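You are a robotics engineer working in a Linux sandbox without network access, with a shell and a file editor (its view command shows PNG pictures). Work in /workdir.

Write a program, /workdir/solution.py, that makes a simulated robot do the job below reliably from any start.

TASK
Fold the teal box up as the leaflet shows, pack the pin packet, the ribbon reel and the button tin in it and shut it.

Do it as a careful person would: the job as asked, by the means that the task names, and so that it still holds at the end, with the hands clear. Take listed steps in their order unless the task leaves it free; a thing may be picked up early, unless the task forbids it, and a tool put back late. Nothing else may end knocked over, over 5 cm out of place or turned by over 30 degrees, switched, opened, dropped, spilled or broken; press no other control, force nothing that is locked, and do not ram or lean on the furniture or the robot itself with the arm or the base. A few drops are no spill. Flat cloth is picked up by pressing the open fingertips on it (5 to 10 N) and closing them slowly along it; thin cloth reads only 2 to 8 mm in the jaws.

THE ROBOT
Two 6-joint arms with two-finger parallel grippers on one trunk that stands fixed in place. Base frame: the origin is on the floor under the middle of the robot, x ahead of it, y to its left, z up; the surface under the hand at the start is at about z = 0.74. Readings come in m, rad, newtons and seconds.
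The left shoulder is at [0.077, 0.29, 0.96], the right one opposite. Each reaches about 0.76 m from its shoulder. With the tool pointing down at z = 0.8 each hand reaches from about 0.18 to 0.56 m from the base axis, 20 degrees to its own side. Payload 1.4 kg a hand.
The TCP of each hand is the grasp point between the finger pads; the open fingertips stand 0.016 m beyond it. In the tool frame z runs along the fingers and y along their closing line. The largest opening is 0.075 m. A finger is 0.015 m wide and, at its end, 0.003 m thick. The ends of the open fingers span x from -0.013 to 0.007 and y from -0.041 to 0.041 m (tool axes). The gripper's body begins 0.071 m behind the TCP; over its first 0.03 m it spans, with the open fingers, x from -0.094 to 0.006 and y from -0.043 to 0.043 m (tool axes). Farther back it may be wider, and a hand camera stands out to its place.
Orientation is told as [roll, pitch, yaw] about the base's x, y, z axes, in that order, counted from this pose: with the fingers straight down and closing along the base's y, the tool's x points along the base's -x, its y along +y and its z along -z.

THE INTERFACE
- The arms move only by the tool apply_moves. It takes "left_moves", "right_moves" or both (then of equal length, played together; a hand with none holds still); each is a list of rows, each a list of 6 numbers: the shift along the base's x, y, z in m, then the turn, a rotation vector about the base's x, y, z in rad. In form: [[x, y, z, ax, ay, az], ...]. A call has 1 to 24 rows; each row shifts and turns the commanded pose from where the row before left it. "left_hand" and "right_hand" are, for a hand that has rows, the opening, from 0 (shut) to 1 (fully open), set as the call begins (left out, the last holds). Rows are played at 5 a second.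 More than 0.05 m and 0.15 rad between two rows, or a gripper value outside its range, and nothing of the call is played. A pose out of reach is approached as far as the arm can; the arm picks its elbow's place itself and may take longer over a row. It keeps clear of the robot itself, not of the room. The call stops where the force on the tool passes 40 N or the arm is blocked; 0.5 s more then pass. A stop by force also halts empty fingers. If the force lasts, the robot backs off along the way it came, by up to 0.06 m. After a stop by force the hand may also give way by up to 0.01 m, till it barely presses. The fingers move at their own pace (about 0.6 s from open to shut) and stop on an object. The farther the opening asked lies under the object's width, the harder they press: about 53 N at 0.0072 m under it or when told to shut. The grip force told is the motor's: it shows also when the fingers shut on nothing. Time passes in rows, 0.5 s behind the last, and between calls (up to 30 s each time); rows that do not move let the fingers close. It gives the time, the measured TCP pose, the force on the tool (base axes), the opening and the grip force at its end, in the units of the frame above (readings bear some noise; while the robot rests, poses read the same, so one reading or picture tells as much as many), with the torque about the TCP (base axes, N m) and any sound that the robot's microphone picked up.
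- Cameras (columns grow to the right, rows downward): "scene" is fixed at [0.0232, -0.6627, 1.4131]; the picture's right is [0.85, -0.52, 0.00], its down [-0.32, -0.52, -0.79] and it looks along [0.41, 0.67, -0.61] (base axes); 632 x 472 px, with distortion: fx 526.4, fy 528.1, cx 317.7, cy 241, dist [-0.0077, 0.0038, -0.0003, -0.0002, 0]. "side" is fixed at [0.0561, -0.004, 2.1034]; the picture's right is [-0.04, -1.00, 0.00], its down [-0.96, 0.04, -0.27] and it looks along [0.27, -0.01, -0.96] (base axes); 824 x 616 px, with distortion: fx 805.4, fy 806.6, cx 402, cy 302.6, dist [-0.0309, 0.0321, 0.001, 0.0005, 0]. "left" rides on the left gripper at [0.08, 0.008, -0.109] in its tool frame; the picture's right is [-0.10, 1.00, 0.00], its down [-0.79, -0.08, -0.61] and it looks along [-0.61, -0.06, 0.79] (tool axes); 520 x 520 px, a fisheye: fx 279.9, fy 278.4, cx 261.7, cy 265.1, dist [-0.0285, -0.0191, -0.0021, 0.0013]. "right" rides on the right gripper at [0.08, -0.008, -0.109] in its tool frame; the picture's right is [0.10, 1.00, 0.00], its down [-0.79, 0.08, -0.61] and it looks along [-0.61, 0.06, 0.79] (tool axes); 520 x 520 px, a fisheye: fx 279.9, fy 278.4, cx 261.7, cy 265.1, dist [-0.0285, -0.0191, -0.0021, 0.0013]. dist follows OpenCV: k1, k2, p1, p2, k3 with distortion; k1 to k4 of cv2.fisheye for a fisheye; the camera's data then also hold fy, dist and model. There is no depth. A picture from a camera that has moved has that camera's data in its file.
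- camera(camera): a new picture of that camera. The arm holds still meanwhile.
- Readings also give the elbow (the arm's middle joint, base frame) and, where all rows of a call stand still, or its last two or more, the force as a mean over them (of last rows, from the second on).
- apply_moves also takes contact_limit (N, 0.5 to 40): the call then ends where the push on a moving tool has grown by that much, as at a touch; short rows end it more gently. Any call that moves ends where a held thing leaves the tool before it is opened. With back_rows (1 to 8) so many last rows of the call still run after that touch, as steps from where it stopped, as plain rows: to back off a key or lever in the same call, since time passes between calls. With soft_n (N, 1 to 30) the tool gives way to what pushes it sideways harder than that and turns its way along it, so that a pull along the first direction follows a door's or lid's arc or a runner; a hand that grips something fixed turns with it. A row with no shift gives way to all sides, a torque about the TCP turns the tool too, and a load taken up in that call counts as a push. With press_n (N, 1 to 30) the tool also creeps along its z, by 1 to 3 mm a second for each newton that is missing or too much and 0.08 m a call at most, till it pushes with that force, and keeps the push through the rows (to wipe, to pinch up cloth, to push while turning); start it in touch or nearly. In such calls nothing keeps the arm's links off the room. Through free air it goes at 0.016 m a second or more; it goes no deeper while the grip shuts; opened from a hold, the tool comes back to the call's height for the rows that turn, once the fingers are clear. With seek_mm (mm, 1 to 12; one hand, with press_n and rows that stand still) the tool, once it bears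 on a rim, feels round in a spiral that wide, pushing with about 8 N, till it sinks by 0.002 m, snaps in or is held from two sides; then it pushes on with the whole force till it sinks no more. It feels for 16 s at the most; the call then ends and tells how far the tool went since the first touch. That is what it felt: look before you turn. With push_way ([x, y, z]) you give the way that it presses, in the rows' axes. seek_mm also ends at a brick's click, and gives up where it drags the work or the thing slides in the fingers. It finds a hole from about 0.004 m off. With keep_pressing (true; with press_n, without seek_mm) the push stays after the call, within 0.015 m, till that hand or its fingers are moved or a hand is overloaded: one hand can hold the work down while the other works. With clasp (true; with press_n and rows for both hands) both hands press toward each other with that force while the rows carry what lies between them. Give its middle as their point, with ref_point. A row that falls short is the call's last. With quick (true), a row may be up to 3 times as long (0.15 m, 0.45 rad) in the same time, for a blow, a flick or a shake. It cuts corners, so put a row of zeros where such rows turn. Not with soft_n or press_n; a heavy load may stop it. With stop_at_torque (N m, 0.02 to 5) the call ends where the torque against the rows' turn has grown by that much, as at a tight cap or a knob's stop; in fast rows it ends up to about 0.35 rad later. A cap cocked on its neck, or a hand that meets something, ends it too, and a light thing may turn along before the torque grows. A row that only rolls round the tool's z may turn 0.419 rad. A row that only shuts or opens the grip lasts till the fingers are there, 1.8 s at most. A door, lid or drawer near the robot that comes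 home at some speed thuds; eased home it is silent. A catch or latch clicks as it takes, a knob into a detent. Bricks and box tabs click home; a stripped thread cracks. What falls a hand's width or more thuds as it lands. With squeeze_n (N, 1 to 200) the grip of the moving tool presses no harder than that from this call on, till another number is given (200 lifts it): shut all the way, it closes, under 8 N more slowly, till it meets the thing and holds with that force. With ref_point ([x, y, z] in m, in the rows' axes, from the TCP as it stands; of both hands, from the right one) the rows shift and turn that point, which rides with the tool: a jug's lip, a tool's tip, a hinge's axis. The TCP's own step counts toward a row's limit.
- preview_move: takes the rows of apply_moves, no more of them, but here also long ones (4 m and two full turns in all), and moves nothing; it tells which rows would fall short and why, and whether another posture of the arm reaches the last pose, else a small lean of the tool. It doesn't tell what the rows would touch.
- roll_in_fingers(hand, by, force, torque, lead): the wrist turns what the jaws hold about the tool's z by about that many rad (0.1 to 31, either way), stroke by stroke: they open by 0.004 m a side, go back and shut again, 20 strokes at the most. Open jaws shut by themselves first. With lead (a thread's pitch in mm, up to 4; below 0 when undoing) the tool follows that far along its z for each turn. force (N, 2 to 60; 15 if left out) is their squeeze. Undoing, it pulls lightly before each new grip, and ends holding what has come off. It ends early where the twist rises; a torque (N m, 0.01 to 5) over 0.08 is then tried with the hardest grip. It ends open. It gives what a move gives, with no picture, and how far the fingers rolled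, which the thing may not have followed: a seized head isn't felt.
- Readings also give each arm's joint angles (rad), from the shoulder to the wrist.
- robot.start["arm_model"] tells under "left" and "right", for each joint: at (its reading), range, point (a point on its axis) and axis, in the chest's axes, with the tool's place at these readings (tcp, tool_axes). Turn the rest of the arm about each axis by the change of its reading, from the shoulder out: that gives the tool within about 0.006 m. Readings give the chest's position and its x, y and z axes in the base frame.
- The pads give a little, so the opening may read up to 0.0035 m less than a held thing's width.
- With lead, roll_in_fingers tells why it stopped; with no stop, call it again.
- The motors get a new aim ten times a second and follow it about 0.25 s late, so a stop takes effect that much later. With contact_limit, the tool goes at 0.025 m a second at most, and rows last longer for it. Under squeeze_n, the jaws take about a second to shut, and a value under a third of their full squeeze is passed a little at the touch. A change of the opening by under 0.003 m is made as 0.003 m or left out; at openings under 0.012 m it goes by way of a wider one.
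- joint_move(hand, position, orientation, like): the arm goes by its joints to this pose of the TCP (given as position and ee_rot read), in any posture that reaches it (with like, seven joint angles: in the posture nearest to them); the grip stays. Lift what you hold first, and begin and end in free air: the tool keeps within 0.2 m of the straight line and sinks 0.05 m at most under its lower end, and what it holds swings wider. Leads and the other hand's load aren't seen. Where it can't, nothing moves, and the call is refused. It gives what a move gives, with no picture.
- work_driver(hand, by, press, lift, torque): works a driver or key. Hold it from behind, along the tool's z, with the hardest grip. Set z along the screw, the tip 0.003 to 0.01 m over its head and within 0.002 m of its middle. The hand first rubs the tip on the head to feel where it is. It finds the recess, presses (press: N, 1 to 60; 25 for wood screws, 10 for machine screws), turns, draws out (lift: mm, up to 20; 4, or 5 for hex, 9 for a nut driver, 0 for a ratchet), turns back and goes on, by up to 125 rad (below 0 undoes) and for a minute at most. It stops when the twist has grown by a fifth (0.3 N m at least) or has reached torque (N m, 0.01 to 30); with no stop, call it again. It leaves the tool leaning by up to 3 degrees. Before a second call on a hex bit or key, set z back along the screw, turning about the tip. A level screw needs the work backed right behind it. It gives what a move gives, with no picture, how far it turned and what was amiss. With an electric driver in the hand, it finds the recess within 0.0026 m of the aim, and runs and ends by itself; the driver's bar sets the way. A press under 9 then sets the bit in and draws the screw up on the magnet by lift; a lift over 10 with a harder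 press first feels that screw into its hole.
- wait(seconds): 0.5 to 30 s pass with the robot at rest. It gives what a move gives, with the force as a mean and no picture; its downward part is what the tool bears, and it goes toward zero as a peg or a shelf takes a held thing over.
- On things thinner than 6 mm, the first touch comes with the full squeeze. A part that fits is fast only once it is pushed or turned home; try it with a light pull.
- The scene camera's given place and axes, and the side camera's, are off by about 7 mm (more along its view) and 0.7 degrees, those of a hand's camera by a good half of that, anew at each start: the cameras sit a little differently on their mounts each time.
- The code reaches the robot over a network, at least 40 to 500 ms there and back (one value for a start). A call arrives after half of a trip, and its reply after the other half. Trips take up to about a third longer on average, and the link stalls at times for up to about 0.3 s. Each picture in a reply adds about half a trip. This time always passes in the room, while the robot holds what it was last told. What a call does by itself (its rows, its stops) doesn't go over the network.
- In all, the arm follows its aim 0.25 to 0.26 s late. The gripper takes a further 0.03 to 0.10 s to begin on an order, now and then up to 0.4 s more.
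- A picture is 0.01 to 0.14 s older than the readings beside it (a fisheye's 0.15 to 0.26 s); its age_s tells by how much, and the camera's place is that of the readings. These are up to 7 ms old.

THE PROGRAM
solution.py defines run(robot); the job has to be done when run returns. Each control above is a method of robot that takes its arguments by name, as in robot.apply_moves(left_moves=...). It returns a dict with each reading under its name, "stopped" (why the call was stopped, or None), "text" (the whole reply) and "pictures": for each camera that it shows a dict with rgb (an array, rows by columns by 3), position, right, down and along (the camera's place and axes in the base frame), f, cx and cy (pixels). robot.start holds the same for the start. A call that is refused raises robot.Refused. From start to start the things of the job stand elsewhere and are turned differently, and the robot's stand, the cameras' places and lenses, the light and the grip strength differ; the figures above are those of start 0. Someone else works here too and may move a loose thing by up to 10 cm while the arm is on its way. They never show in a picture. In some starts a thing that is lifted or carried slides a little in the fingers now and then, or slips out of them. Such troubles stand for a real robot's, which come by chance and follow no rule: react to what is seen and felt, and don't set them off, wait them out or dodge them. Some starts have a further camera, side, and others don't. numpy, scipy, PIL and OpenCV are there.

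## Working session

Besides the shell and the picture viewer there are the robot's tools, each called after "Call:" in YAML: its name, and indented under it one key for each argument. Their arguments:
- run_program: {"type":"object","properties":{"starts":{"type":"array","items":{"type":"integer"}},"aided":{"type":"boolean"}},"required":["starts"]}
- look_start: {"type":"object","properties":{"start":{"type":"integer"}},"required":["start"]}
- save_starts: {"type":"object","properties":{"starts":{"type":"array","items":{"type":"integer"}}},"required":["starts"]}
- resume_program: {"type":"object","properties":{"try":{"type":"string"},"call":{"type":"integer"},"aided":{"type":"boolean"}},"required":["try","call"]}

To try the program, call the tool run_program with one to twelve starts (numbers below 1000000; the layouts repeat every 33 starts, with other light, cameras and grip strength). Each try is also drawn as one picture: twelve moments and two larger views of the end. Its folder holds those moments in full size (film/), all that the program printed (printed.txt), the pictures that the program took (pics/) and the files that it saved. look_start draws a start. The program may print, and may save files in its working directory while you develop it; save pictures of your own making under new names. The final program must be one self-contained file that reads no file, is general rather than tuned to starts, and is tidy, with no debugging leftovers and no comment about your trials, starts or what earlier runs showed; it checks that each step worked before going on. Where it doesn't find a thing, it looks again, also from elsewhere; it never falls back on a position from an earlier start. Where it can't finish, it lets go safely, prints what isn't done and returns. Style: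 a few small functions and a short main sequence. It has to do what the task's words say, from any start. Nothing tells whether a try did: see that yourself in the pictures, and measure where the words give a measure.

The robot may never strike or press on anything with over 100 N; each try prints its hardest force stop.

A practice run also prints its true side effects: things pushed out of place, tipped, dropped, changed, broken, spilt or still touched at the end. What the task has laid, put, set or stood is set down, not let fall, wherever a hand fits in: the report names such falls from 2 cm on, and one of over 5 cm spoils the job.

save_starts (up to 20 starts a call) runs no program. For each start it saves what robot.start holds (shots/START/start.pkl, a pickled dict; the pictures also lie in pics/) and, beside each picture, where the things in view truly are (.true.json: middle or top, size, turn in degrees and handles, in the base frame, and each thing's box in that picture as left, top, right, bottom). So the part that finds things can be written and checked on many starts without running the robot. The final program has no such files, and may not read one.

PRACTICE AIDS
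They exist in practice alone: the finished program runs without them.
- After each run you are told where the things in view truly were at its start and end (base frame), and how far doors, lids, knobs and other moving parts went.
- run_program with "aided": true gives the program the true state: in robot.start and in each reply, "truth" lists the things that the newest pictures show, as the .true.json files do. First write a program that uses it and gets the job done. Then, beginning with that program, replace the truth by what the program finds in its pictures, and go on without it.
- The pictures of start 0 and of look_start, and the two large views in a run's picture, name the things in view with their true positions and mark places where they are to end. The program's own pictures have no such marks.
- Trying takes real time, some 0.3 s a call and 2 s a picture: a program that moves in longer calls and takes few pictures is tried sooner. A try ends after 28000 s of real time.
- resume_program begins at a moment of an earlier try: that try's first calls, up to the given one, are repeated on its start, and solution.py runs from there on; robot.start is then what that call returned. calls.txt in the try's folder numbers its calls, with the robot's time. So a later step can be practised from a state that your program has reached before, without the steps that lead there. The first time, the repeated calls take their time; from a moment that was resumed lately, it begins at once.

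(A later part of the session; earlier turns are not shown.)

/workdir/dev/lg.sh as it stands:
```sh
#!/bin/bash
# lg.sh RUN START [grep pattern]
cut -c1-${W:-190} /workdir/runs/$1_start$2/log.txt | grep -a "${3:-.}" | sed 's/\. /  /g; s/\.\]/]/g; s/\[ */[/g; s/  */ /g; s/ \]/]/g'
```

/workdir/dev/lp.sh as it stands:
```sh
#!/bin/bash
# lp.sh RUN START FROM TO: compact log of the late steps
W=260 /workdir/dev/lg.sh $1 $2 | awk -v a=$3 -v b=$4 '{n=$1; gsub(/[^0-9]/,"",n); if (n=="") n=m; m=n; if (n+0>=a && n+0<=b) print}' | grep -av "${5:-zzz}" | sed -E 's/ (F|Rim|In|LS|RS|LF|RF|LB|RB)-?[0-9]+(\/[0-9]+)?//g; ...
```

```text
truly, at the start (base frame, m): teal box middle [0.363, -0.099, 0.741], turned -133.0 degrees; pin packet middle [0.464, 0.191, 0.756], turned -118.0 degrees; teal box inside top [0.365, -0.1, 0.743], turned -133.0 degrees; ribbon reel middle [0.397, 0.226, 0.756], turned 59.0 degrees; button tin middle [0.337, 0.273, 0.756], turned -129.0 degrees; goods tray middle [0.4, 0.23, 0.745], turned -121.0 degrees; teal box front wall middle [0.291, -0.032, 0.741], turned to -0.0 degrees (shut 90.0, open 0.0); teal box wall top middle [0.273, -0.015, 0.741], turned to -0.0 degrees (shut 90.0, open 0.0); teal box inner wall middle [0.255, 0.002, 0.741], turned to 0.0 degrees (shut 90.0, open 0.0); teal box right front ear middle [0.22, -0.106, 0.741], turned to -0.0 degrees (shut 90.0, open 0.0); teal box right side middle [0.293, -0.175, 0.741], turned to 0.0 degrees (shut 90.0, open 0.0); teal box left front ear middle [0.36, 0.045, 0.741], turned to -0.0 degrees (shut 90.0, open 0.0); teal box left side middle [0.434, -0.023, 0.741], turned to 0.0 degrees (shut 90.0, open 0.0); teal box back wall middle [0.435, -0.166, 0.741], turned to -0.0 degrees (shut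 90.0, open 0.0); teal box right back ear middle [0.365, -0.241, 0.741], turned to 0.0 degrees (shut 90.0, open 0.0); yellow t-shirt middle [0.541, 0.457, 0.772], its own corners (two of the hem, then the upper outer ends) [[0.537, 0.536, 0.741], [0.545, 0.464, 0.741], [0.443, 0.408, 0.741], [0.618, 0.512, 0.741]], the middle of its top edge [0.518, 0.373, 0.745], 20% lying open
truly, at the end (base frame, m): teal box middle [0.396, -0.17, 0.741], turned 177.0 degrees; pin packet middle [0.358, -0.175, 0.753], turned 88.0 degrees; teal box inside top [0.396, -0.172, 0.743], turned 177.0 degrees; ribbon reel middle [0.425, -0.211, 0.753], turned -105.0 degrees; button tin middle [0.426, -0.148, 0.753], turned 61.0 degrees; teal box right lid wing middle [0.316, -0.234, 0.843], turned to 93.7 degrees (shut 90.0, open 0.0); teal box lid middle [0.391, -0.255, 0.844], turned to 53.8 degrees (shut 90.0, open 0.0); teal box lid flap middle [0.393, -0.22, 0.909], turned to 88.4 degrees (shut 90.0, open 0.0); teal box right back ear middle [0.334, -0.241, 0.763], turned to 86.4 degrees (shut 90.0, open 0.0); teal box back wall middle [0.39, -0.26, 0.758], turned to 51.2 degrees (shut 90.0, open 0.0); teal box left lid wing middle [0.469, -0.243, 0.843], turned to 90.0 degrees (shut 90.0, open 0.0); goods tray middle [0.401, 0.23, 0.745], turned -121.0 degrees; teal box right side middle [0.314, -0.165, 0.763], turned to 89.6 degrees (shut 90.0, open 0.0); teal box left back ear middle [0.449, -0.247, 0.763], turned to 89.1 degrees (shut 90.0, open 0.0); yellow t-shirt middle [0.541, 0.457, 0.772], its own corners (two of the hem, then the upper outer ends) [[0.537, 0.536, 0.741], [0.545, 0.464, 0.741], [0.443, 0.408, 0.741], [0.618, 0.512, 0.741]], the middle of its top edge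 [0.518, 0.373, 0.745], 20% lying open; teal box left side middle [0.477, -0.174, 0.763], turned to 89.6 degrees (shut 90.0, open 0.0)
truly, parts that move: teal box front wall turns from 90 (shut) to 0 (open) degrees: -0 at the start, -0.1 to 91.4 on the way, 89.3 at the end; teal box wall top turns from 90 (shut) to 0 (open) degrees: -0 at the start, -0 to 87.4 on the way, 84.7 at the end; teal box inner wall turns from 90 (shut) to 0 (open) degrees: 0 at the start, 0 to 115.8 on the way, 94.3 at the end; teal box right front ear turns from 90 (shut) to 0 (open) degrees: -0 at the start, -10.6 to 150.8 on the way, 89.5 at the end; teal box right side turns from 90 (shut) to 0 (open) degrees: 0 at the start, 0 to 139.4 on the way, 89.6 at the end; teal box left front ear turns from 90 (shut) to 0 (open) degrees: -0 at the start, -11.7 to 156.6 on the way, 89.5 at the end; teal box left side turns from 90 (shut) to 0 (open) degrees: 0 at the start, 0 to 140 on the way, 89.6 at the end; teal box back wall turns from 90 (shut) to 0 (open) degrees: -0 at the start, -2.4 to 90.6 on the way, 51.2 at the end
PEAK 149
FAILED shut
t1442 F91 Rim80 In98 B51 Lid55 Fl94 LS88 LF94 LB93 LW93 RS90 RF90 RB84 RW95

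start 191: the program ran to its end; ended at 1277 s after 609 calls; force stops 0; side effects: none; picture: runs/090_start191/film.png
truly, at the start (base frame, m): teal box middle [0.429, -0.182, 0.741], turned -87.0 degrees; pin packet middle [0.438, 0.128, 0.756], turned -87.0 degrees; teal box inside top [0.431, -0.182, 0.743], turned -87.0 degrees; ribbon reel middle [0.363, 0.122, 0.756], turned 90.0 degrees; button tin middle [0.287, 0.131, 0.756], turned -98.0 degrees; goods tray middle [0.363, 0.127, 0.745], turned -90.0 degrees; teal box inner wall middle [0.282, -0.191, 0.741], turned to 0.0 degrees (shut 90.0, open 0.0); teal box wall top middle [0.306, -0.189, 0.741], turned to -0.0 degrees (shut 90.0, open 0.0); teal box front wall middle [0.331, -0.188, 0.741], turned to -0.0 degrees (shut 90.0, open 0.0); teal box left front ear middle [0.323, -0.085, 0.741], turned to -0.0 degrees (shut 90.0, open 0.0); teal box right front ear middle [0.335, -0.291, 0.741], turned to -0.0 degrees (shut 90.0, open 0.0); teal box left side middle [0.423, -0.079, 0.741], turned to 0.0 degrees (shut 90.0, open 0.0); teal box right side middle [0.435, -0.285, 0.741], turned to 0.0 degrees (shut 90.0, open 0.0); teal box back wall middle [0.527, -0.177, 0.741], turned to -0.0 degrees (shut 90.0, open 0.0); teal box left back ear middle [0.521, -0.074, 0.741], turned to 0.0 degrees (shut 90.0, open 0.0); teal box right back ear middle [0.533, -0.28, 0.741], turned to 0.0 degrees (shut 90.0, open 0.0)
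truly, at the end (base frame, m): teal box middle [0.386, -0.174, 0.741], turned 179.0 degrees; pin packet middle [0.351, -0.182, 0.753], turned -91.0 degrees; teal box inside top [0.386, -0.175, 0.743], turned 179.0 degrees; ribbon reel middle [0.417, -0.211, 0.753], turned -106.0 degrees; button tin middle [0.419, -0.147, 0.753], turned 83.0 degrees; teal box right lid wing middle [0.31, -0.241, 0.843], turned to 95.4 degrees (shut 90.0, open 0.0); teal box lid middle [0.385, -0.258, 0.844], turned to 54.0 degrees (shut 90.0, open 0.0); teal box lid flap middle [0.386, -0.223, 0.909], turned to 88.3 degrees (shut 90.0, open 0.0); teal box right back ear middle [0.328, -0.247, 0.763], turned to 87.0 degrees (shut 90.0, open 0.0); teal box back wall middle [0.385, -0.264, 0.758], turned to 51.2 degrees (shut 90.0, open 0.0); teal box left lid wing middle [0.463, -0.243, 0.843], turned to 89.2 degrees (shut 90.0, open 0.0); teal box right side middle [0.305, -0.173, 0.763], turned to 89.7 degrees (shut 90.0, open 0.0); teal box left back ear middle [0.443, -0.248, 0.763], turned to 89.3 degrees (shut 90.0, open 0.0); goods tray middle [0.363, 0.128, 0.745], turned -90.0 degrees; yellow t-shirt middle [0.591, 0.407, 0.772], its own corners (two of the hem, then the upper outer ends) [[0.587, 0.486, 0.741], [0.595, 0.414, 0.741], [0.493, 0.358, 0.741], [0.668, 0.462, 0.741]], the middle of its top edge [0.568, 0.323, 0.745], 20% lying open; teal box left side middle [0.468, -0.175, 0.763], turned to 89.7 degrees (shut 90.0, open 0.0)
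truly, parts that move: teal box inner wall turns from 90 (shut) to 0 (open) degrees: 0 at the start, 0 to 109.7 on the way, 96.6 at the end; teal box wall top turns from 90 (shut) to 0 (open) degrees: -0 at the start, -0 to 91.9 on the way, 82.3 at the end; teal box front wall turns from 90 (shut) to 0 (open) degrees: -0 at the start, -0.1 to 90.6 on the way, 89.4 at the end; teal box left front ear turns from 90 (shut) to 0 (open) degrees: -0 at the start, -35.1 to 155.7 on the way, 89.5 at the end; teal box right front ear turns from 90 (shut) to 0 (open) degrees: -0 at the start, -12 to 148.8 on the way, 89.5 at the end; teal box left side turns from 90 (shut) to 0 (open) degrees: 0 at the start, 0 to 148.2 on the way, 89.7 at the end; teal box right side turns from 90 (shut) to 0 (open) degrees: 0 at the start, 0 to 141.9 on the way, 89.7 at the end; teal box back wall turns from 90 (shut) to 0 (open) degrees: -0 at the start, -0.7 to 90.6 on the way, 51.2 at the end
PEAK 149
FAILED shut
t1277 F90 Rim80 In98 B52 Lid54 Fl93 LS90 LF91 LB92 LW91 RS90 RF88 RB88 RW96
```

```bash
cd /workdir && ls src dev && wc -l src/*.py && cat src/i_lid.py
```

```text
dev:
__pycache__
avg.py
avg2.py
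bl.py
blank.npy
cam.py
cl.py
clash.py
cz.py
dry.py
dry2.py
ed.py
fing.pkl
fing.py
fl.py
flatfit.py
fr.py
geo.py
harness.py
kin.py
kp.py
lf.sh
lg.sh
lib.py
lp.sh
ls.sh
off.py
ops.py
ov.py
pc1.py
pc2.py
pj.py
plan.py
pose.pkl
prev.py
prev2.py
prevrows.pkl
reach.py
rect.pkl
reg.py
rr.py
rw.py
sheet.py
show.sh
sidefirst.py
stub.py
stub2.py
stub3.py
summ.py
t1.py
t10.py
t11.py
t12.py
t13.py
t2.py
t3.py
t4.py
t5.py
t6.py
t7.py
t8.py
t9.py
trays.pkl
trays.py
x1.py

src:
a_base.py
b_arm.py
c_cam.py
d_box.py
e_see.py
f_goods.py
g_job.py
h_fold.py
i_lid.py
j_main.py
   98 src/a_base.py
  293 src/b_arm.py
   78 src/c_cam.py
   96 src/d_box.py
  212 src/e_see.py
   60 src/f_goods.py
  195 src/g_job.py
  504 src/h_fold.py
  302 src/i_lid.py
   30 src/j_main.py
 1868 total


# ---------------------------------------------------------------- back wall and lid

FLAP_PEAK = 135


def wing_grip(box, back, push=0.0):
    """The hand that pinches the left wing, with the back wall at an angle."""
    frames, axes = box.bent({"back": back, "lid": 0, "left wing": 90}).panels(), box.frame()[:3, :3]
    _, along, normal = frames["lid"][:3, :3].T
    tool = hand_at(carry(frames["left wing"], 14 * Y) + 8.5 * along, axes @ spin(X, 0.4 * back - 8) @ -Z, -axes[:, 0])
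    return pushing(tool, push * (normal - along))


def lift_by_wing(job):
    """Lift the lid off the table by a wing, till the back wall keeps it high enough for a finger to get under it."""
    steady(job)
    start = job.box.angles["back"]
    job.hover("right", raised(wing_grip(job.box, start)[0], 65), gap=OPEN)
    job.unsure = ["back", "lid", "left wing"]
    job.move("right", wing_grip(job.box, start), gap=45, speed=12)
    if not 1 < job.grip("right", 0, 12, rest=4) < 6:
        raise Trouble("the wing is not between the fingers")
    job.move("right", *[wing_grip(job.box, back, 3) for back in np.linspace(start, 57, 7)[1:]])
    job.wait(5)
    job.move("right", *[wing_grip(job.box, back) for back in (55, 45, 36, 28)], speed=20)
    job.box = job.box.bent({"back": 23})
    job.grip("right", 35)
    job.move("right", drawn_back(job.arms["right"].goal(), 60))
    job.move("right", raised(job.arms["right"].goal(), 20), gap=OPEN, rest=1, free=True)


def corner(box, back, lid, roll, gap=OPEN, reach=100.0, off=0.0, tilt=21.0, push=0.0, along=0.0):
    """The hand astride the lid's end: the rear fingertip is on the lid, and roll swings the other round the flap.

    It pushes (N) against the lid's face, and along the lid toward its crease.
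    """
    frame = box.bent({"back": back, "lid": lid}).panels()["lid"]
    rotation, rear = spin(X, roll) @ spin(Y, -tilt), TIP - gap / 2 * Y
    tool = frame @ hand_at(np.array([0, reach, -CARD / 2 - off]), rotation @ Z, rotation @ Y, rear)
    return pushing(tool, push * frame[:3, 2] - along * frame[:3, 1], rear)


def raising_way(box):
    """From beyond the lid's end, round it and on till the back wall is up."""
    back, lid = box.angles["back"], box.angles["lid"]
    roll = np.clip(128 - back - lid, 20, 104)
    entry = corner(box, back, lid, roll, reach=112, off=18, tilt=24)[0]
    marks = [mark for mark in [(45, 4, 85, OPEN, 108), (65, 5, 68, OPEN, 106), (90, 6, 42, OPEN, 108)] if mark[2] < roll - 6]
    return ([drawn_back(entry, 55), entry] + [corner(box, *mark, push=1.5) for mark in marks]
            + [corner(box, 91, max(14, lid), 13, reach=107, push=2)])


def raise_lid(job):
    """Get astride the lid's end and bring the back wall up against the ears."""
    steady(job)
    job.choose("right", [()], lambda: raising_way(job.box))
    job.hover("right", raised(raising_way(job.box)[0], 45), gap=OPEN, over=130)
    way, job.unsure = raising_way(job.box), RAISED
    job.move("right", way[0], rest=1, free=True)
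    job.move("right", *way[1:], speed=12, rest=1)


def set_back_wall(job):
    raise_lid(job)
    job.wait(6)
    job.box = job.box.bent({"back": 48, "lid": 2})
    job.move("right", *raising_way(job.box)[-2::-1], speed=20, rest=1)


def fold_back(job):
    for step, enough in ((lift_by_wing, 17), (set_back_wall, 36)):
        if not job.repeat(lambda: step(job), lambda: job.box.angles["back"] > enough, 3):
            raise Trouble("the back wall does not come up")


def fold_lid(job):
    job.station = PACKING
    for name in WINGS:
        crease_up(job, name, 87, peak=164, hold=8)
    crease_up(job, "flap", 68, peak=FLAP_PEAK, hold=8)
    fold_back(job)


def pinch_flap(job):
    """Stand the lid up and fold the flap in against it; tell the lid's angle."""
    raise_lid(job)
    lid = max(14, job.box.angles["lid"])
    job.box = job.box.bent({"back": 91, "lid": lid})
    job.look("right")
    job.unsure = RAISED
    for roll, gap, reach, push, along in ((14, 64, 103, 2, 1), (23, 57, 101, 2, 2), (31, 49, 100, 2, 4), (36, 41, 100, 2.5, 5.5),
                                          (36, 34, 100, 2.5, 5.5), (36, 34, 100, 2.5, 3.5)):
        job.move("right", corner(job.box, 91, lid, roll, max(gap, 39), reach, push=push, along=along), gap=gap, speed=10, slips=0)
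    job.box = job.box.bent({"flap": 123})
    return lid


def tuck_in(job):
    """Bring the lid down with its flap pinched in, let the flap out against the front wall, and press it home."""
    lid = pinch_flap(job)
    holding = job.arms["left"].where()
    job.move("left", holding, drawn_back(holding, 70), speed=25)
    job.park("left")
    job.move("right", *[corner(job.box, 90 + share, 79 + share * (lid - 79), 36, 39, tilt=21 * share, push=2.5, along=3 * share)
                        for share in (0.8, 0.6, 0.4, 0.2, 0)], speed=14, rest=1)
    job.insist("right", [(corner(job.box, 90, lid, roll, gap, tilt=0, push=2.5), gap)
                         for lid, roll, gap in ((79, 34, 39), (79, 24, 44), (80, 13, 51), (82, 3, 60))], most=3, slack=14)
    home = [corner(job.box, 90, 90, -6, 60, tilt=0, push=push) for push in (8, 18, 0)]
    job.move("right", *home[:2], speed=8, rest=3)
    if carry(job.arms["right"].where(), TIP)[2] > TABLE + 49:
        raise Trouble("the lid does not go home")
    job.box, job.shut_at = job.box.bent(SHUT), job.box.frame()
    job.move("right", home[2], raised(home[2][0], 160), gap=OPEN, speed=20, rest=1)
    job.lookout("right", 0)


def is_shut(job):
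    """Whether the lid was felt to go home and is seen to have stayed there."""
    back, lid = job.box.angles["back"], job.box.angles["lid"]
    return (job.shut_at is not None and distance(job.shut_at, job.box.frame()) < 40 and not job.unsure
            and back > 78 and lid > 80 and back + lid > 172)


def shut(job):
    """The back wall stands up only as long as the lid's crease is stiff, so there is no new try once that has given."""
    job.station = CLOSING
    fold_back(job)
    job.repeat(lambda: tuck_in(job), lambda: job.box.angles["lid"] > 40, 3)
    if not is_shut(job):
        raise Trouble("the lid does not stay shut")


# ---------------------------------------------------------------- packing

SLOTS = {PACKET: (36, 8), REEL: (-32, 38), TIN: (-30, -26)}
SETTING_WAYS = {PACKET: (-90, 90), REEL: (-90, -70, -110, 90, 45, 20), TIN: (-90, -70, -110, 90, 70)}
PAD = np.array([-2, 0, 8.0])      # the point of the tool that goes to the middle of a thing


def is_packed(job, name):
    """Whether a thing lies in the box, clear of where the wings and the flap come down."""
    x, y, _ = (local := inverse(job.box.frame()) @ job.goods[name])[:3, 3]
    half = np.abs(local[:2, :2]) @ SIZES[name] / 2 if name == PACKET else np.array(SIZES[name]) / 2
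    return abs(x) + half[0] < 71 and -64 < y - half[1] and y + half[1] < 76


def spot_thing(job, hand, name, reach):
    """Find a thing anew in the last picture, near where it was."""
    arm, middle = job.arms[hand], job.goods[name][:3, 3].copy()
    for _ in range(2):
        inside = job.box.holds(middle)
        middle[2] = TABLE + TALL / 2 + (CARD if inside else TRAY)
        score, place = see_thing(name, job.picture, arm.where() @ arm.mount, middle, reach)
        middle, reach = place[:3, 3].copy(), 16
        if inside == job.box.holds(middle):
            break
    if score > 0.5:
        job.found(name, place)
    return score > 0.5


def search_thing(job, name):
    """Look for a thing from high up, with one hand after the other."""
    for hand, index in [(hand, index) for hand in HANDS for index in range(len(LOOKOUTS[hand]))]:
        job.park(HANDS[hand == "left"])
        job.lookout(hand, index)
        job.look(hand)
        if spot_thing(job, hand, name, 330):
            return
    raise Trouble(f"the {name} is not to be seen")


def grip_round(middle, lean, toward, short):
    """The hand round a thing, leaning toward a heading, and so far short of the thing's middle."""
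    way = spin(Z, toward) @ X
    return leaning(middle + 2 * Z + short * way, way, lean, PAD)


def taking_grip(job, name, lean, toward, short):
    if name == PACKET:
        toward += (heading(job.goods[name][:3, 0]) - toward + 90) % 180 - 90
    return grip_round(job.goods[name][:3, 3], lean, toward, short)


def setting_grip(job, name, lean, toward, short):
    return grip_round(carry(job.box.frame(), np.r_[SLOTS[name], CARD + TALL / 2]), lean, toward + job.box.place[2], short)


def plan_carry(job, name):
    """The hand that has the most room both at a thing and at its slot, and how it stands at each."""
    others = [np.r_[place[:3, 3], 12] for other, place in job.goods.items() if other != name]
    obstacles = np.r_[others, skin_points(job.box)]
    parked = {hand: job.arms[other].balls(job.arms[other].solve(PARKS[other])[0]) for hand, other in (HANDS, HANDS[::-1])}

    def ease(arm, grip):
        balls = np.concatenate([arm.balls(arm.solve(grip)[0]) + [0, 0, height, 0] for height in (0, 25, 50)])
        clear = min(clearance(balls, obstacles), (balls[:, 2] - balls[:, 3]).min() - TABLE + 6)
        room = arm.room([grip, raised(grip, 70)], parked[arm.name])
        return min(room, 10 * room, clear / 35, 0.16)

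    plans, leans = [], (0, 7, 14, 21, 28, 35, 42, 47, 51, 53)
    for short in (0, SIZES[name][0] / 3 - 9):
        for hand, arm in job.arms.items():
            ways = heading(arm.base - job.goods[name][:3, 3]) + np.array([0, -25, 25, -50, 50, -80, 80, 180])
            if name != PACKET and name in job.boxed:
                ways = job.box.place[2] + np.array([-90, 90])
            takes = {take: ease(arm, taking_grip(job, name, *take)) for take in product(leans, ways, [short])}
            puts = {put: ease(arm, setting_grip(job, name, *put)) for put in product(leans, SETTING_WAYS[name], [short])}
            plans += [(takes[take] + puts[put] - 0.001 * take[0] - 0.005 * abs(take[0] - put[0])
                       - 0.0004 * abs(abs(put[1]) - 90) - 0.03 * bool(short), hand, take, put)
                      for take in takes for put in puts if abs(take[0] - put[0]) < 38]
        if max(plans)[0] > 0.19:
            break
    merit, *plan = max(plans)
    if merit < -0.3:
        raise Trouble(f"the {name} is out of reach")
    return plan


def pick_up(job, name, hand, take):
    """Take a thing where it is seen from just above."""
    arm, width, before = job.arms[hand], SIZES[name][1], job.goods[name]
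    job.park(HANDS[hand == "left"])
    arm.error = job.bias.reshape(2, 6)[HANDS.index(hand)].copy()
    job.travel(hand, raised(taking_grip(job, name, *take), 85), over=100, gap=OPEN)
    job.shoot(hand)
    if not spot_thing(job, hand, name, 130):
        search_thing(job, name)
    if np.linalg.norm((job.goods[name] - before)[:2, 3]) > 25:
        raise Trouble(f"the {name} has moved")
    grip = taking_grip(job, name, *take)
    job.move(hand, raised(grip, 50), raised(grip, 26), gap=width + (14 if name in job.boxed else 22), rest=1, free=True)
    job.settle(hand)
    job.move(hand, grip, speed=8, rest=1)
    if (arm.where() - grip)[2, 3] > 10 or not width - 5 < job.grip(hand, 0, 20, rest=4) < width + 4:
        job.move(hand, raised(grip, 60), gap=width + 14, squeeze_n=200)
        raise Trouble(f"the {name} is not between the fingers")


def over_slot(job, name, hand, put, height):
    """Bring a held thing over its slot, look at the box once more, and tell the grip that sets it down."""
    for extra in (0, 70, 0, 0):
        before = job.box.frame()
        job.travel(hand, raised(setting_grip(job, name, *put), height + extra), over=70)
        if job.look(hand) and not extra and distance(before, job.box.frame()) < 25:
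            slot = setting_grip(job, name, *put)
            if job.room(hand, [slot]) > -0.02:
                return slot
    raise Trouble("the box is not where the hand can fill it")


def set_down(job, name, hand, grip, droop):
    """Lower a held thing till it stands, let go of it and see where it lies."""
    arm = job.arms[hand]
    try:
        if arm.gap > SIZES[name][1] - 6:
            job.travel(hand, raised(grip, 55 + droop))
            job.move(hand, raised(grip, 8 + droop), grip, pushing(raised(grip, -2), -(3 + droop / 4) * Z), speed=8, rest=1)
    finally:
        job.found(name, pose(carry(arm.where(), PAD), spin(Z, heading(arm.where()[:3, 1]) + 90)))
        arm.cargo = arm.cargo[:0]
        job.grip(hand, SIZES[name][1] + 7)
        job.move(hand, raised(arm.where(), 6), arm.in_reach(raised(arm.where(), 75)), speed=15)
        job.move(hand, arm.in_reach(raised(arm.goal(), 50)), gap=OPEN, rest=1, free=True)
        job.look(hand)
        for other in set(job.boxed) - {name}:
            spot_thing(job, hand, other, 20)
        if not spot_thing(job, hand, name, 150):
            search_thing(job, name)


def put_in(job, name):
    """Carry a thing low over the wall into its slot; where that can't be done, it is put back."""
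    hand, take, put = plan_carry(job, name)
    arm, droop = job.arms[hand], (SIZES[name][0] / 2 + take[2]) * sin(abs(take[0] - put[0]))
    pick_up(job, name, hand, take)
    grip, (length, width) = arm.goal(), SIZES[name]
    corners = np.array(list(product((-length, length), (-width, width), [-TALL]))) / 2
    arm.cargo = carry(inverse(grip) @ job.goods[name], corners)
    try:
        job.move(hand, raised(grip, 54 + droop), speed=12)
        grip = over_slot(job, name, hand, put, 57 + droop)
    finally:
        set_down(job, name, hand, grip, droop)


def pack(job):
    for name in list(SLOTS) * 2:
        for _ in range(5):
            if not is_packed(job, name):
                try:
                    if job.arms["left"].load.any():
                        job.let_go("left")
                    if distance(job.box.frame(), clear_of_tray(job, PACKING[0]).frame()) > 60:
                        bring(job, PACKING[0])
                    put_in(job, name)
                except Trouble as trouble:
                    job.note(trouble)
        if not is_packed(job, name):
            raise Trouble(f"the {name} could not be packed")
```

```bash
cd /workdir && cat src/j_main.py && cat dev/stub3.py && cat dev/cl.py
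```

```text
# ---------------------------------------------------------------- the job

STEPS = {"finding the box and the goods": survey, "folding the side walls": fold_sides, "folding the ears": fold_ears,
         "locking the front wall": fold_front, "folding the back wall and the lid": fold_lid, "packing": pack,
         "shutting the box": shut}


def attempt(job, step, tries):
    """Do a step, anew if it fails, and tell whether it was done."""
    for _ in range(tries):
        try:
            step(job)
            return True
        except (Trouble, job.robot.Refused) as trouble:
            job.note(trouble)
            for hand in HANDS:
                job.let_go(hand)
    return False


def run(robot):
    job = Job(robot)
    for index, step in enumerate(STEPS.values()):
        if not attempt(job, step, 2):
            print("Not done:", ", ".join(list(STEPS)[index:]))
            break
    for hand in HANDS:
        attempt(job, lambda job: job.park(hand), 2)
import sys;sys.path.insert(0,'/workdir/dev')
from harness import *
def run(robot):
    import os
    m=re.search(r'start(\d+)',os.getcwd())
    k=int(m[1]) if m else int(1e4*sum(robot.start['left_position'][:2]))
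    lib.FLAP_PEAK=(131,137,143,149)[k%4];log('PEAK',lib.FLAP_PEAK,os.getcwd());print('PEAK',lib.FLAP_PEAK)
    full(robot)
"closing summary: cl.py RUN starts"
import sys,re
for s in sys.argv[2:]:
    out=[]
    for l in open(f'/workdir/runs/{sys.argv[1]}_start{s}/log.txt',errors='ignore'):
        m=re.match(r'L(\d+) .*?\] d(\[.*?\]|-)',l)
        if m: d=m[2];n=m[1]
        m=re.match(r'\s+m(\d+) (pinch_flap|tuck_in|insist) r tip\[(.*?)\] off\[(.*?)\]',l)
        if m and ' LW' in l or m and m[2]!='insist' or m and out:
            if m[2]=='insist' and not out: continue
            a=dict(re.findall(r' (B|Lid|Fl)(-?\d+)',l));o=[int(float(v)) for v in m[4].split()]
            if not out: out.append('d'+re.sub(r'\s+',' ',d))
            out.append(f"{m[2][0]}{a.get('Lid','')}/{a.get('Fl','')}"+(f'({o[1]},{o[2]})' if m[2]!='pinch_flap' else ''))
    print(s,*out[:1],*out[4:14])
```

```bash
cd /workdir && python3 dev/cl.py 090 168 169 185 189 154 182 150 171 191; echo; python3 dev/cl.py 087 $(ls -d runs/087_* | sed 's/.*start//'); cat dev/ls.sh; sed -n '/^def crease_up/,/^def [a-z]/p' src/h_fold.py
```

```text
168 d[ 7. 13.1 2. ] p22/115 p24/118 p24/118 t84/108(-10,-4) i87/96(-7,-5) i87/90(-2,-8) i86/90(1,-4) i86/91(3,-2) t92/88(0,-5) t95/84(-3,-2)
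169 d[10.4 -2.6 -0.2] p20/120 p17/124 p17/124 t81/122(-5,-2) i84/112(-5,-8) i83/101(-1,-5) i84/92(1,-2) i85/92(2,-1) t92/88(1,-6) t95/84(-3,-2)
185 d[4.5 8.4 0.5] p20/117 p16/127 p16/127 t80/127(-3,0) i82/118(-2,-4) i82/101(-1,-2) i82/94(2,0) i84/93(3,0) t93/88(3,-5) t95/84(-3,1)
189 d[ 4.6 0.2 -0.1] p20/119 p18/123 p18/123 t82/119(-7,-4) i85/109(-5,-8) i85/97(-1,-5) i86/91(1,-3) i85/92(1,-1) t93/87(0,-6) t54/85(-3,-3)
154 d[4.8 5.7 0.5] p20/120 p17/125 p17/125 t80/125(-6,0) i84/114(-6,-7) i84/100(-3,-4) i84/91(0,-2) i86/91(3,-1) t92/88(1,-6) t93/86(-3,-4)
182 d[10.1 8.9 1.6] p21/120 p17/125 p17/125 t80/125(-7,1) i84/115(-5,-8) i85/104(-2,-6) i86/90(0,-2) i85/91(2,0) t92/88(0,-4) t55/85(-5,-4)
150 d[-7.6 -4.9 -1.1] p20/120 p17/125 p17/124 t80/123(-5,-2) i84/112(-5,-9) i82/102(-2,-5) i82/94(1,-2) i83/93(2,0) t92/88(1,-8) t53/85(-3,-2)
171 d[8.8 3. 0.8] p20/119 p18/124 p18/124 t80/124(-7,-1) i86/113(-5,-10) i84/102(-2,-4) i84/92(0,-3) i84/92(2,-1) t92/89(1,-6) t54/88(-3,-5)
191 d[11.3 12.4 0.7] p20/119 p18/123 p18/123 t82/122(-5,-2) i84/112(-5,-8) i84/100(-1,-4) i84/92(1,-3) i84/92(0,0) t92/88(0,-5) t54/88(-2,-5)

133 d[3.8 0.3 0.4] p21/106 p22/117 p22/117 t87/90(-10,-4) i87/90(-8,-4) i87/90(-1,-6) i87/90(2,-4) i87/90(3,-1) t94/86(3,-6) t95/84(-3,-4)
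137 d[ 1. -3.3 -0.4] p22/109 p23/116 p23/116 t86/91(-11,-3) i86/92(-7,-4) i87/90(-1,-7) i87/90(-1,-5) i87/90(2,-2) t94/86(1,-7) t95/84(-4,-5)
139 d[ 3.9 -0.3 -0.3] p21/104 p23/114 p23/114 t86/91(-11,-3) i86/91(-8,-3) i88/90(-2,-7) i88/90(-1,-6) i88/90(3,-3) t94/86(2,-6) t95/84(-1,-3)
140 d[12.3 12.2 2.8] p23/107 p25/115 p25/115 t88/93(-9,-2) i88/92(-6,-3) i89/91(0,-8) i89/89(6,-3) i88/90(-4,-2) t95/85(-3,-3) t95/84(-4,-2)
141 d[ 0. 0.5 -1.2] p23/106 p24/116 p24/116 t88/93(-9,-3) i88/93(-6,-3) i89/92(0,-8) i90/90(7,-3) i89/89(-3,-1) t95/84(-3,-4) t95/84(-3,-5)
142 d[10.5 6.1 1.5] p24/104 p25/114 p25/114 t80/76(-13,12) i81/72(-12,9) i88/42(-10,-6) i88/40(3,-7) i88/40(6,-5) t89/-7(4,1)
143 d[-13.5 -11.2 -2.3] p21/105 p21/116 p21/116 t83/98(-10,-4) i87/90(-6,-5) i87/90(-1,-6) i87/90(-1,-4) i87/90(3,-2) t94/86(2,-9) t95/84(-5,2)
145 d[ 4.7 -6.3 -0.2] p20/107 p21/117 p21/117 t83/106(-9,-3) i86/90(-7,-3) i86/90(-3,-4) i86/90(2,-4) i86/90(5,-1) t94/86(4,-6) t95/84(0,0)
146 d[-6.2 -4.2 -0.5] p20/105 p20/117 p20/117 t83/108(-10,-3) i87/93(-8,-3) i87/90(-2,-4) i87/90(1,-3) i87/90(3,0) t94/86(2,-6) t95/84(-3,2)
147 d[ 2.1 1.9 -0.1] p21/107 p22/117 p22/117 t83/103(-10,-4) i85/93(-8,-4) i87/90(-2,-6) i87/90(0,-6) i87/90(2,-2) t94/86(1,-6) t95/84(-5,-2)
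151 d[7. 5.9 0.4] p24/112 p29/114 p29/114 t88/92(-9,-1) i88/92(-6,-1) i88/91(0,-7) i88/89(2,-6) i89/89(3,-2) t93/87(1,-3) t95/84(-3,-6)
157 d[-1.8 1. 0. ] p21/100 p22/115 p22/115 t83/100(-12,-3) i87/90(-8,-3) i87/90(-3,-6) i87/90(0,-4) i87/90(3,-2) t94/86(2,-6) t95/84(-5,2)
#!/bin/bash
# ls.sh RUN START [from look no.]: one-line story of a run
grep -a '^L\|TROUB\|^mark\|FAILED\|heard' /workdir/runs/$1_start$2/log.txt | python3 -c "
import sys,re
last={};out=[];frm=int(sys.argv[1])
for l in sys.stdin:
    m=re.match(r'L(\d+) t\d+ (.) s([\d.]+) \[(.*?)\] d(\[.*?\]|-)([^|]*)(\|.*)?',l)
    if m:
        a=dict(re.findall(r'([A-Za-z]+)(-?\d+)',m[6]));ch=' '.join(k+v for k,v in a.items() if abs(int(v)-int(last.get(k,0)))>2);last=a;n=int(m[1])
        pl=[float(v) for v in m[4].split()];mv='' if 'pl0' in dir() and max(abs(x-y) for x,y in zip(pl,pl0))<14 else '@%d,%d,%d'%tuple(pl)
        if mv: pl0=pl
        if n>=frm: out.append(f\"{n}{m[2] if m[2]=='l' else ''}{' s'+m[3] if float(m[3])<.75 else ''}{mv} {ch} {(m[7] or '').strip()}\".strip())
    elif 'n' not in dir() or n>=frm: out.append('<'+l.strip().replace('TROUBLE ','').replace('a move was cut short: ','')[:(400 if 'FAILED' in l else 46)]+'>')
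print('; '.join(out))
" ${3:-0}
def crease_up(job, name, enough, peak=154, hold=12):
    """Crease a panel, stroke by stroke, till it stands by itself at enough degrees."""
    job.repeat(lambda: stroke(job, name, lift_edge, peak, hold), lambda: job.box.angles[name] >= enough, 7)
    if job.box.angles[name] < enough - 10:
        raise Trouble(f"the {name} does not stay folded")


def fold_sides(job):
```

```bash
cd /workdir && dev/ls.sh 090 188 480 | cut -c1-220 | head -70
```

```text
492l F89 | LF94/90; 498l  | Lid2/6; 515l s0.65  | LF94/90 Lid2/6; 524l  | Lid2/6 LF94/90; <the button tin is not between the fingers>; 555l  | Lid2/6; <out of reach>; <the button tin is not between the fingers>; 585l  | 
```

```bash
cd /workdir && for s in 168 188 169 185 189 154 182 150 171 191; do echo "== $s: $(grep -a '^L' runs/090_start$s/log.txt | grep -ao ' Fl-\?[0-9]*' | uniq | tr -d '\n' | cut -c1-200)"; done; echo; for s in 133 137 139 140 141 142 143 145 146 147 151 157; do echo "== $s: $(grep -a '^L' runs/087_start$s/log.txt | grep -ao ' Fl-\?[0-9]*' | uniq | tr -d '\n' | cut -c1-200)"; done; sed -n '/^def stroke/,/^def crease_up/p' src/h_fold.py;  sed -n '/^def lift_edge/,/^def [a-z]/p' src/h_fold.py
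```

```text
== 168:  Fl31 Fl64 Fl81 Fl80 Fl79 Fl80 Fl79 Fl80 Fl84
== 188:  Fl31 Fl66 Fl75 Fl76 Fl75 Fl74 Fl75 Fl74 Fl73
== 169:  Fl28 Fl64 Fl82 Fl81 Fl83 Fl82 Fl83 Fl82 Fl81 Fl84
== 185:  Fl32 Fl66 Fl82 Fl81 Fl80 Fl79 Fl80 Fl79 Fl80 Fl87
== 189:  Fl24 Fl45 Fl84 Fl83 Fl85 Fl86 Fl85 Fl94
== 154:  Fl33 Fl65 Fl83 Fl84 Fl83 Fl82 Fl83 Fl84 Fl83 Fl84
== 182:  Fl31 Fl63 Fl84 Fl83 Fl85 Fl84 Fl83 Fl82 Fl90
== 150:  Fl29 Fl63 Fl84 Fl85 Fl84 Fl85 Fl84 Fl85 Fl84 Fl90
== 171:  Fl28 Fl50 Fl88 Fl87 Fl86 Fl87 Fl88 Fl87 Fl86 Fl88 Fl85 Fl94
== 191:  Fl25 Fl43 Fl87 Fl86 Fl89 Fl88 Fl87 Fl88 Fl86 Fl93

== 133:  Fl31 Fl64 Fl63 Fl62 Fl63 Fl62 Fl61 Fl62 Fl61 Fl62 Fl65 Fl75
== 137:  Fl27 Fl56 Fl66 Fl64 Fl63 Fl64 Fl63 Fl65 Fl75
== 139:  Fl31 Fl63 Fl62 Fl61 Fl62 Fl61 Fl62 Fl61 Fl65 Fl87
== 140:  Fl31 Fl66 Fl64 Fl65 Fl64 Fl63 Fl64 Fl63 Fl64 Fl63 Fl66 Fl75
== 141:  Fl25 Fl52 Fl64 Fl62 Fl59 Fl60 Fl63 Fl87
== 142:  Fl29 Fl62 Fl60 Fl62 Fl52 Fl53 Fl54 Fl55 Fl58 Fl64 Fl23
== 143:  Fl28 Fl58 Fl66 Fl65 Fl64 Fl62 Fl61 Fl60 Fl61 Fl65 Fl87
== 145:  Fl31 Fl64 Fl63 Fl64 Fl63 Fl61 Fl62 Fl61 Fl60 Fl87
== 146:  Fl23 Fl45 Fl62 Fl61 Fl59 Fl60 Fl64 Fl75
== 147:  Fl27 Fl55 Fl66 Fl63 Fl62 Fl61 Fl62 Fl87
== 151:  Fl26 Fl58 Fl68 Fl66 Fl65 Fl64 Fl63 Fl66 Fl75
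== 157:  Fl28 Fl60 Fl59 Fl58 Fl59 Fl58 Fl61 Fl75
def stroke(job, name, bend, *how):
    """Stand astride a crease, bend its panel on as far as one grip takes it, and let go."""
    steady(job)
    arm = job.arms["right"]
    option = job.choose("right", clamp_options(name), lambda *option: Clamp(job.box, name, *option).route())
    job.hover("right", Clamp(job.box, name, *option).route()[0][0], gap=OPEN)
    clamp = Clamp(job.box, name, *option)
    job.unsure = ROLLED if name in ROLLED else [name]
    aside = pose(max(0, clamp.inside + clamp.edge - 59) * clamp.line[:3, 1])
    job.move("right", aside @ clamp.at(OPEN, -2, 55)[0], aside @ clamp.at(OPEN, -2, 12)[0], clamp.at(OPEN, -2, 12),
             speed=20, gap=OPEN, rest=1, free=True)
    job.settle("right", 3.5)
    job.move("right", clamp.at(OPEN, -2, -1), speed=7)
    close_in(job, clamp)
    expected, roll = bend(job, clamp, *how)
    job.box = job.box.bent(expected)
    clamp.follow(arm)
    job.move("right", clamp.at(0.7 * arm.gap + 0.3 * OPEN, 0.9 * roll, down=12), clamp.at(OPEN, 0.6 * roll, down=10),
             clamp.at(OPEN, 5, down=6), clamp.at(OPEN, 5), gap=OPEN, squeeze_n=200, speed=25)
    job.move("right", clamp.at(OPEN, -2, 60), speed=20, rest=1, free=True)


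def crease_up(job, name, enough, peak=154, hold=12):
def lift_edge(job, clamp, peak, hold):
    """Roll the hand so that the panel rises, and tell the angle that it reaches and the hand's roll."""
    arm = job.arms["right"]
    if clamp.angle < 25 or arm.gap > 58:
        way = lifting_way(clamp.width, arm.gap - clamp.edge, clamp.angle, peak)
        rows = [(roll, gap, 6 * cos(now) * min(1, (now - clamp.angle) / 25)) for now, roll, gap in way]
        reached, roll = way[-1][0], roll_up(job, clamp, rows, way[-1][2] - 3)
    else:
        roll = ROLL if peak > 90 else 5
        reached = 90 + roll_up(job, clamp, np.linspace((0, arm.gap, 0), (roll, arm.gap, -3), 8), clamp.inside * cos(roll) - 1)
    if peak > 90 + ROLL and clamp.angle > 25 and clamp.inside > 41 and arm.gap < clamp.inside + 8:
        press_over(job, clamp, peak, hold)
        reached = peak
    rest = max(clamp.angle, 0.66 * reached - 12)
    return {"inner": 1.1 * rest} if clamp.name == "rim" else {clamp.name: rest}, roll


def erect_rim(job, clamp):
```

```bash
cd /workdir && C=200 dev/lp.sh 090 188 524 600 | head -90
```

```text
L524 t1342 l s0.89 [396 -174 -179] d[1.1 -4 -0.5] B48 Lid2 Fl75 | Lid2/6
 m535 pick_up r [135 -415 36] [-2 1 -0] g71 f[-1 -0 0] [395 -170 -179]
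 m539 pick_up r [135 -418 21] [-2 -1 10] g71 f[1 1 3] [395 -170 -179]
 m540 pick_up r [136 -416 66] [-2 1 -4] g63 f[0 -0 -1] [395 -170 -179]
 TROUBLE the button tin is not between the fingers
L555 t1413 l s0.91 [397 -174 -180] d[1.7 -4.3 -0.9] B47 Lid2 Fl74 | Lid2/6
[557] right hand out of reach, approached as far as the arm can: row 16 (row 16: the arm would meet the other arm; short by 0.009 m and 0.035 rad)
 m557 pick_up r [132 -333 80] [0 0 0] g71 f[1 2 0] [395 -170 -179] B45
 TROUBLE a move was cut short: out of reach
 m568 pick_up r [142 -418 36] [1 1 -1] g71 f[-0 0 -0] [395 -170 -179]
 m569 pick_up r [142 -421 21] [0 -2 11] g71 f[1 2 4] [395 -170 -179]
 m570 pick_up r [141 -419 65] [-1 0 -6] g63 f[-0 -0 -1] [395 -170 -179]
 TROUBLE the button tin is not between the fingers
L585 t1481 l s0.90 [397 -174 -180] d[2 -4.4 -1] B47 Lid2 Fl74 | Lid2/6
[587] right hand out of reach, approached as far as the arm can: row 17 (row 17: the arm would meet the other arm; short by 0.014 m and 0.052 rad)
 m587 pick_up r [134 -339 75] [0 0 0] g71 f[1 2 0] [395 -170 -179] B45
 TROUBLE a move was cut short: out of reach
 m597 pick_up r [143 -418 35] [-0 1 -2] g71 f[-1 0 0] [395 -170 -179]
 m598 pick_up r [142 -421 21] [-1 -2 11] g71 f[0 2 4] [395 -170 -179]
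 m599 pick_up r [143 -416 64] [-0 3 -7] g63 f[-1 -0 -0] [395 -170 -179]
 TROUBLE the button tin is not between the fingers
 TROUBLE the button tin could not be packed
 m600 let_go l [146 -592 203] [-0 0 0] g75 f[-1 -2 1] [395 -170 -179]
```

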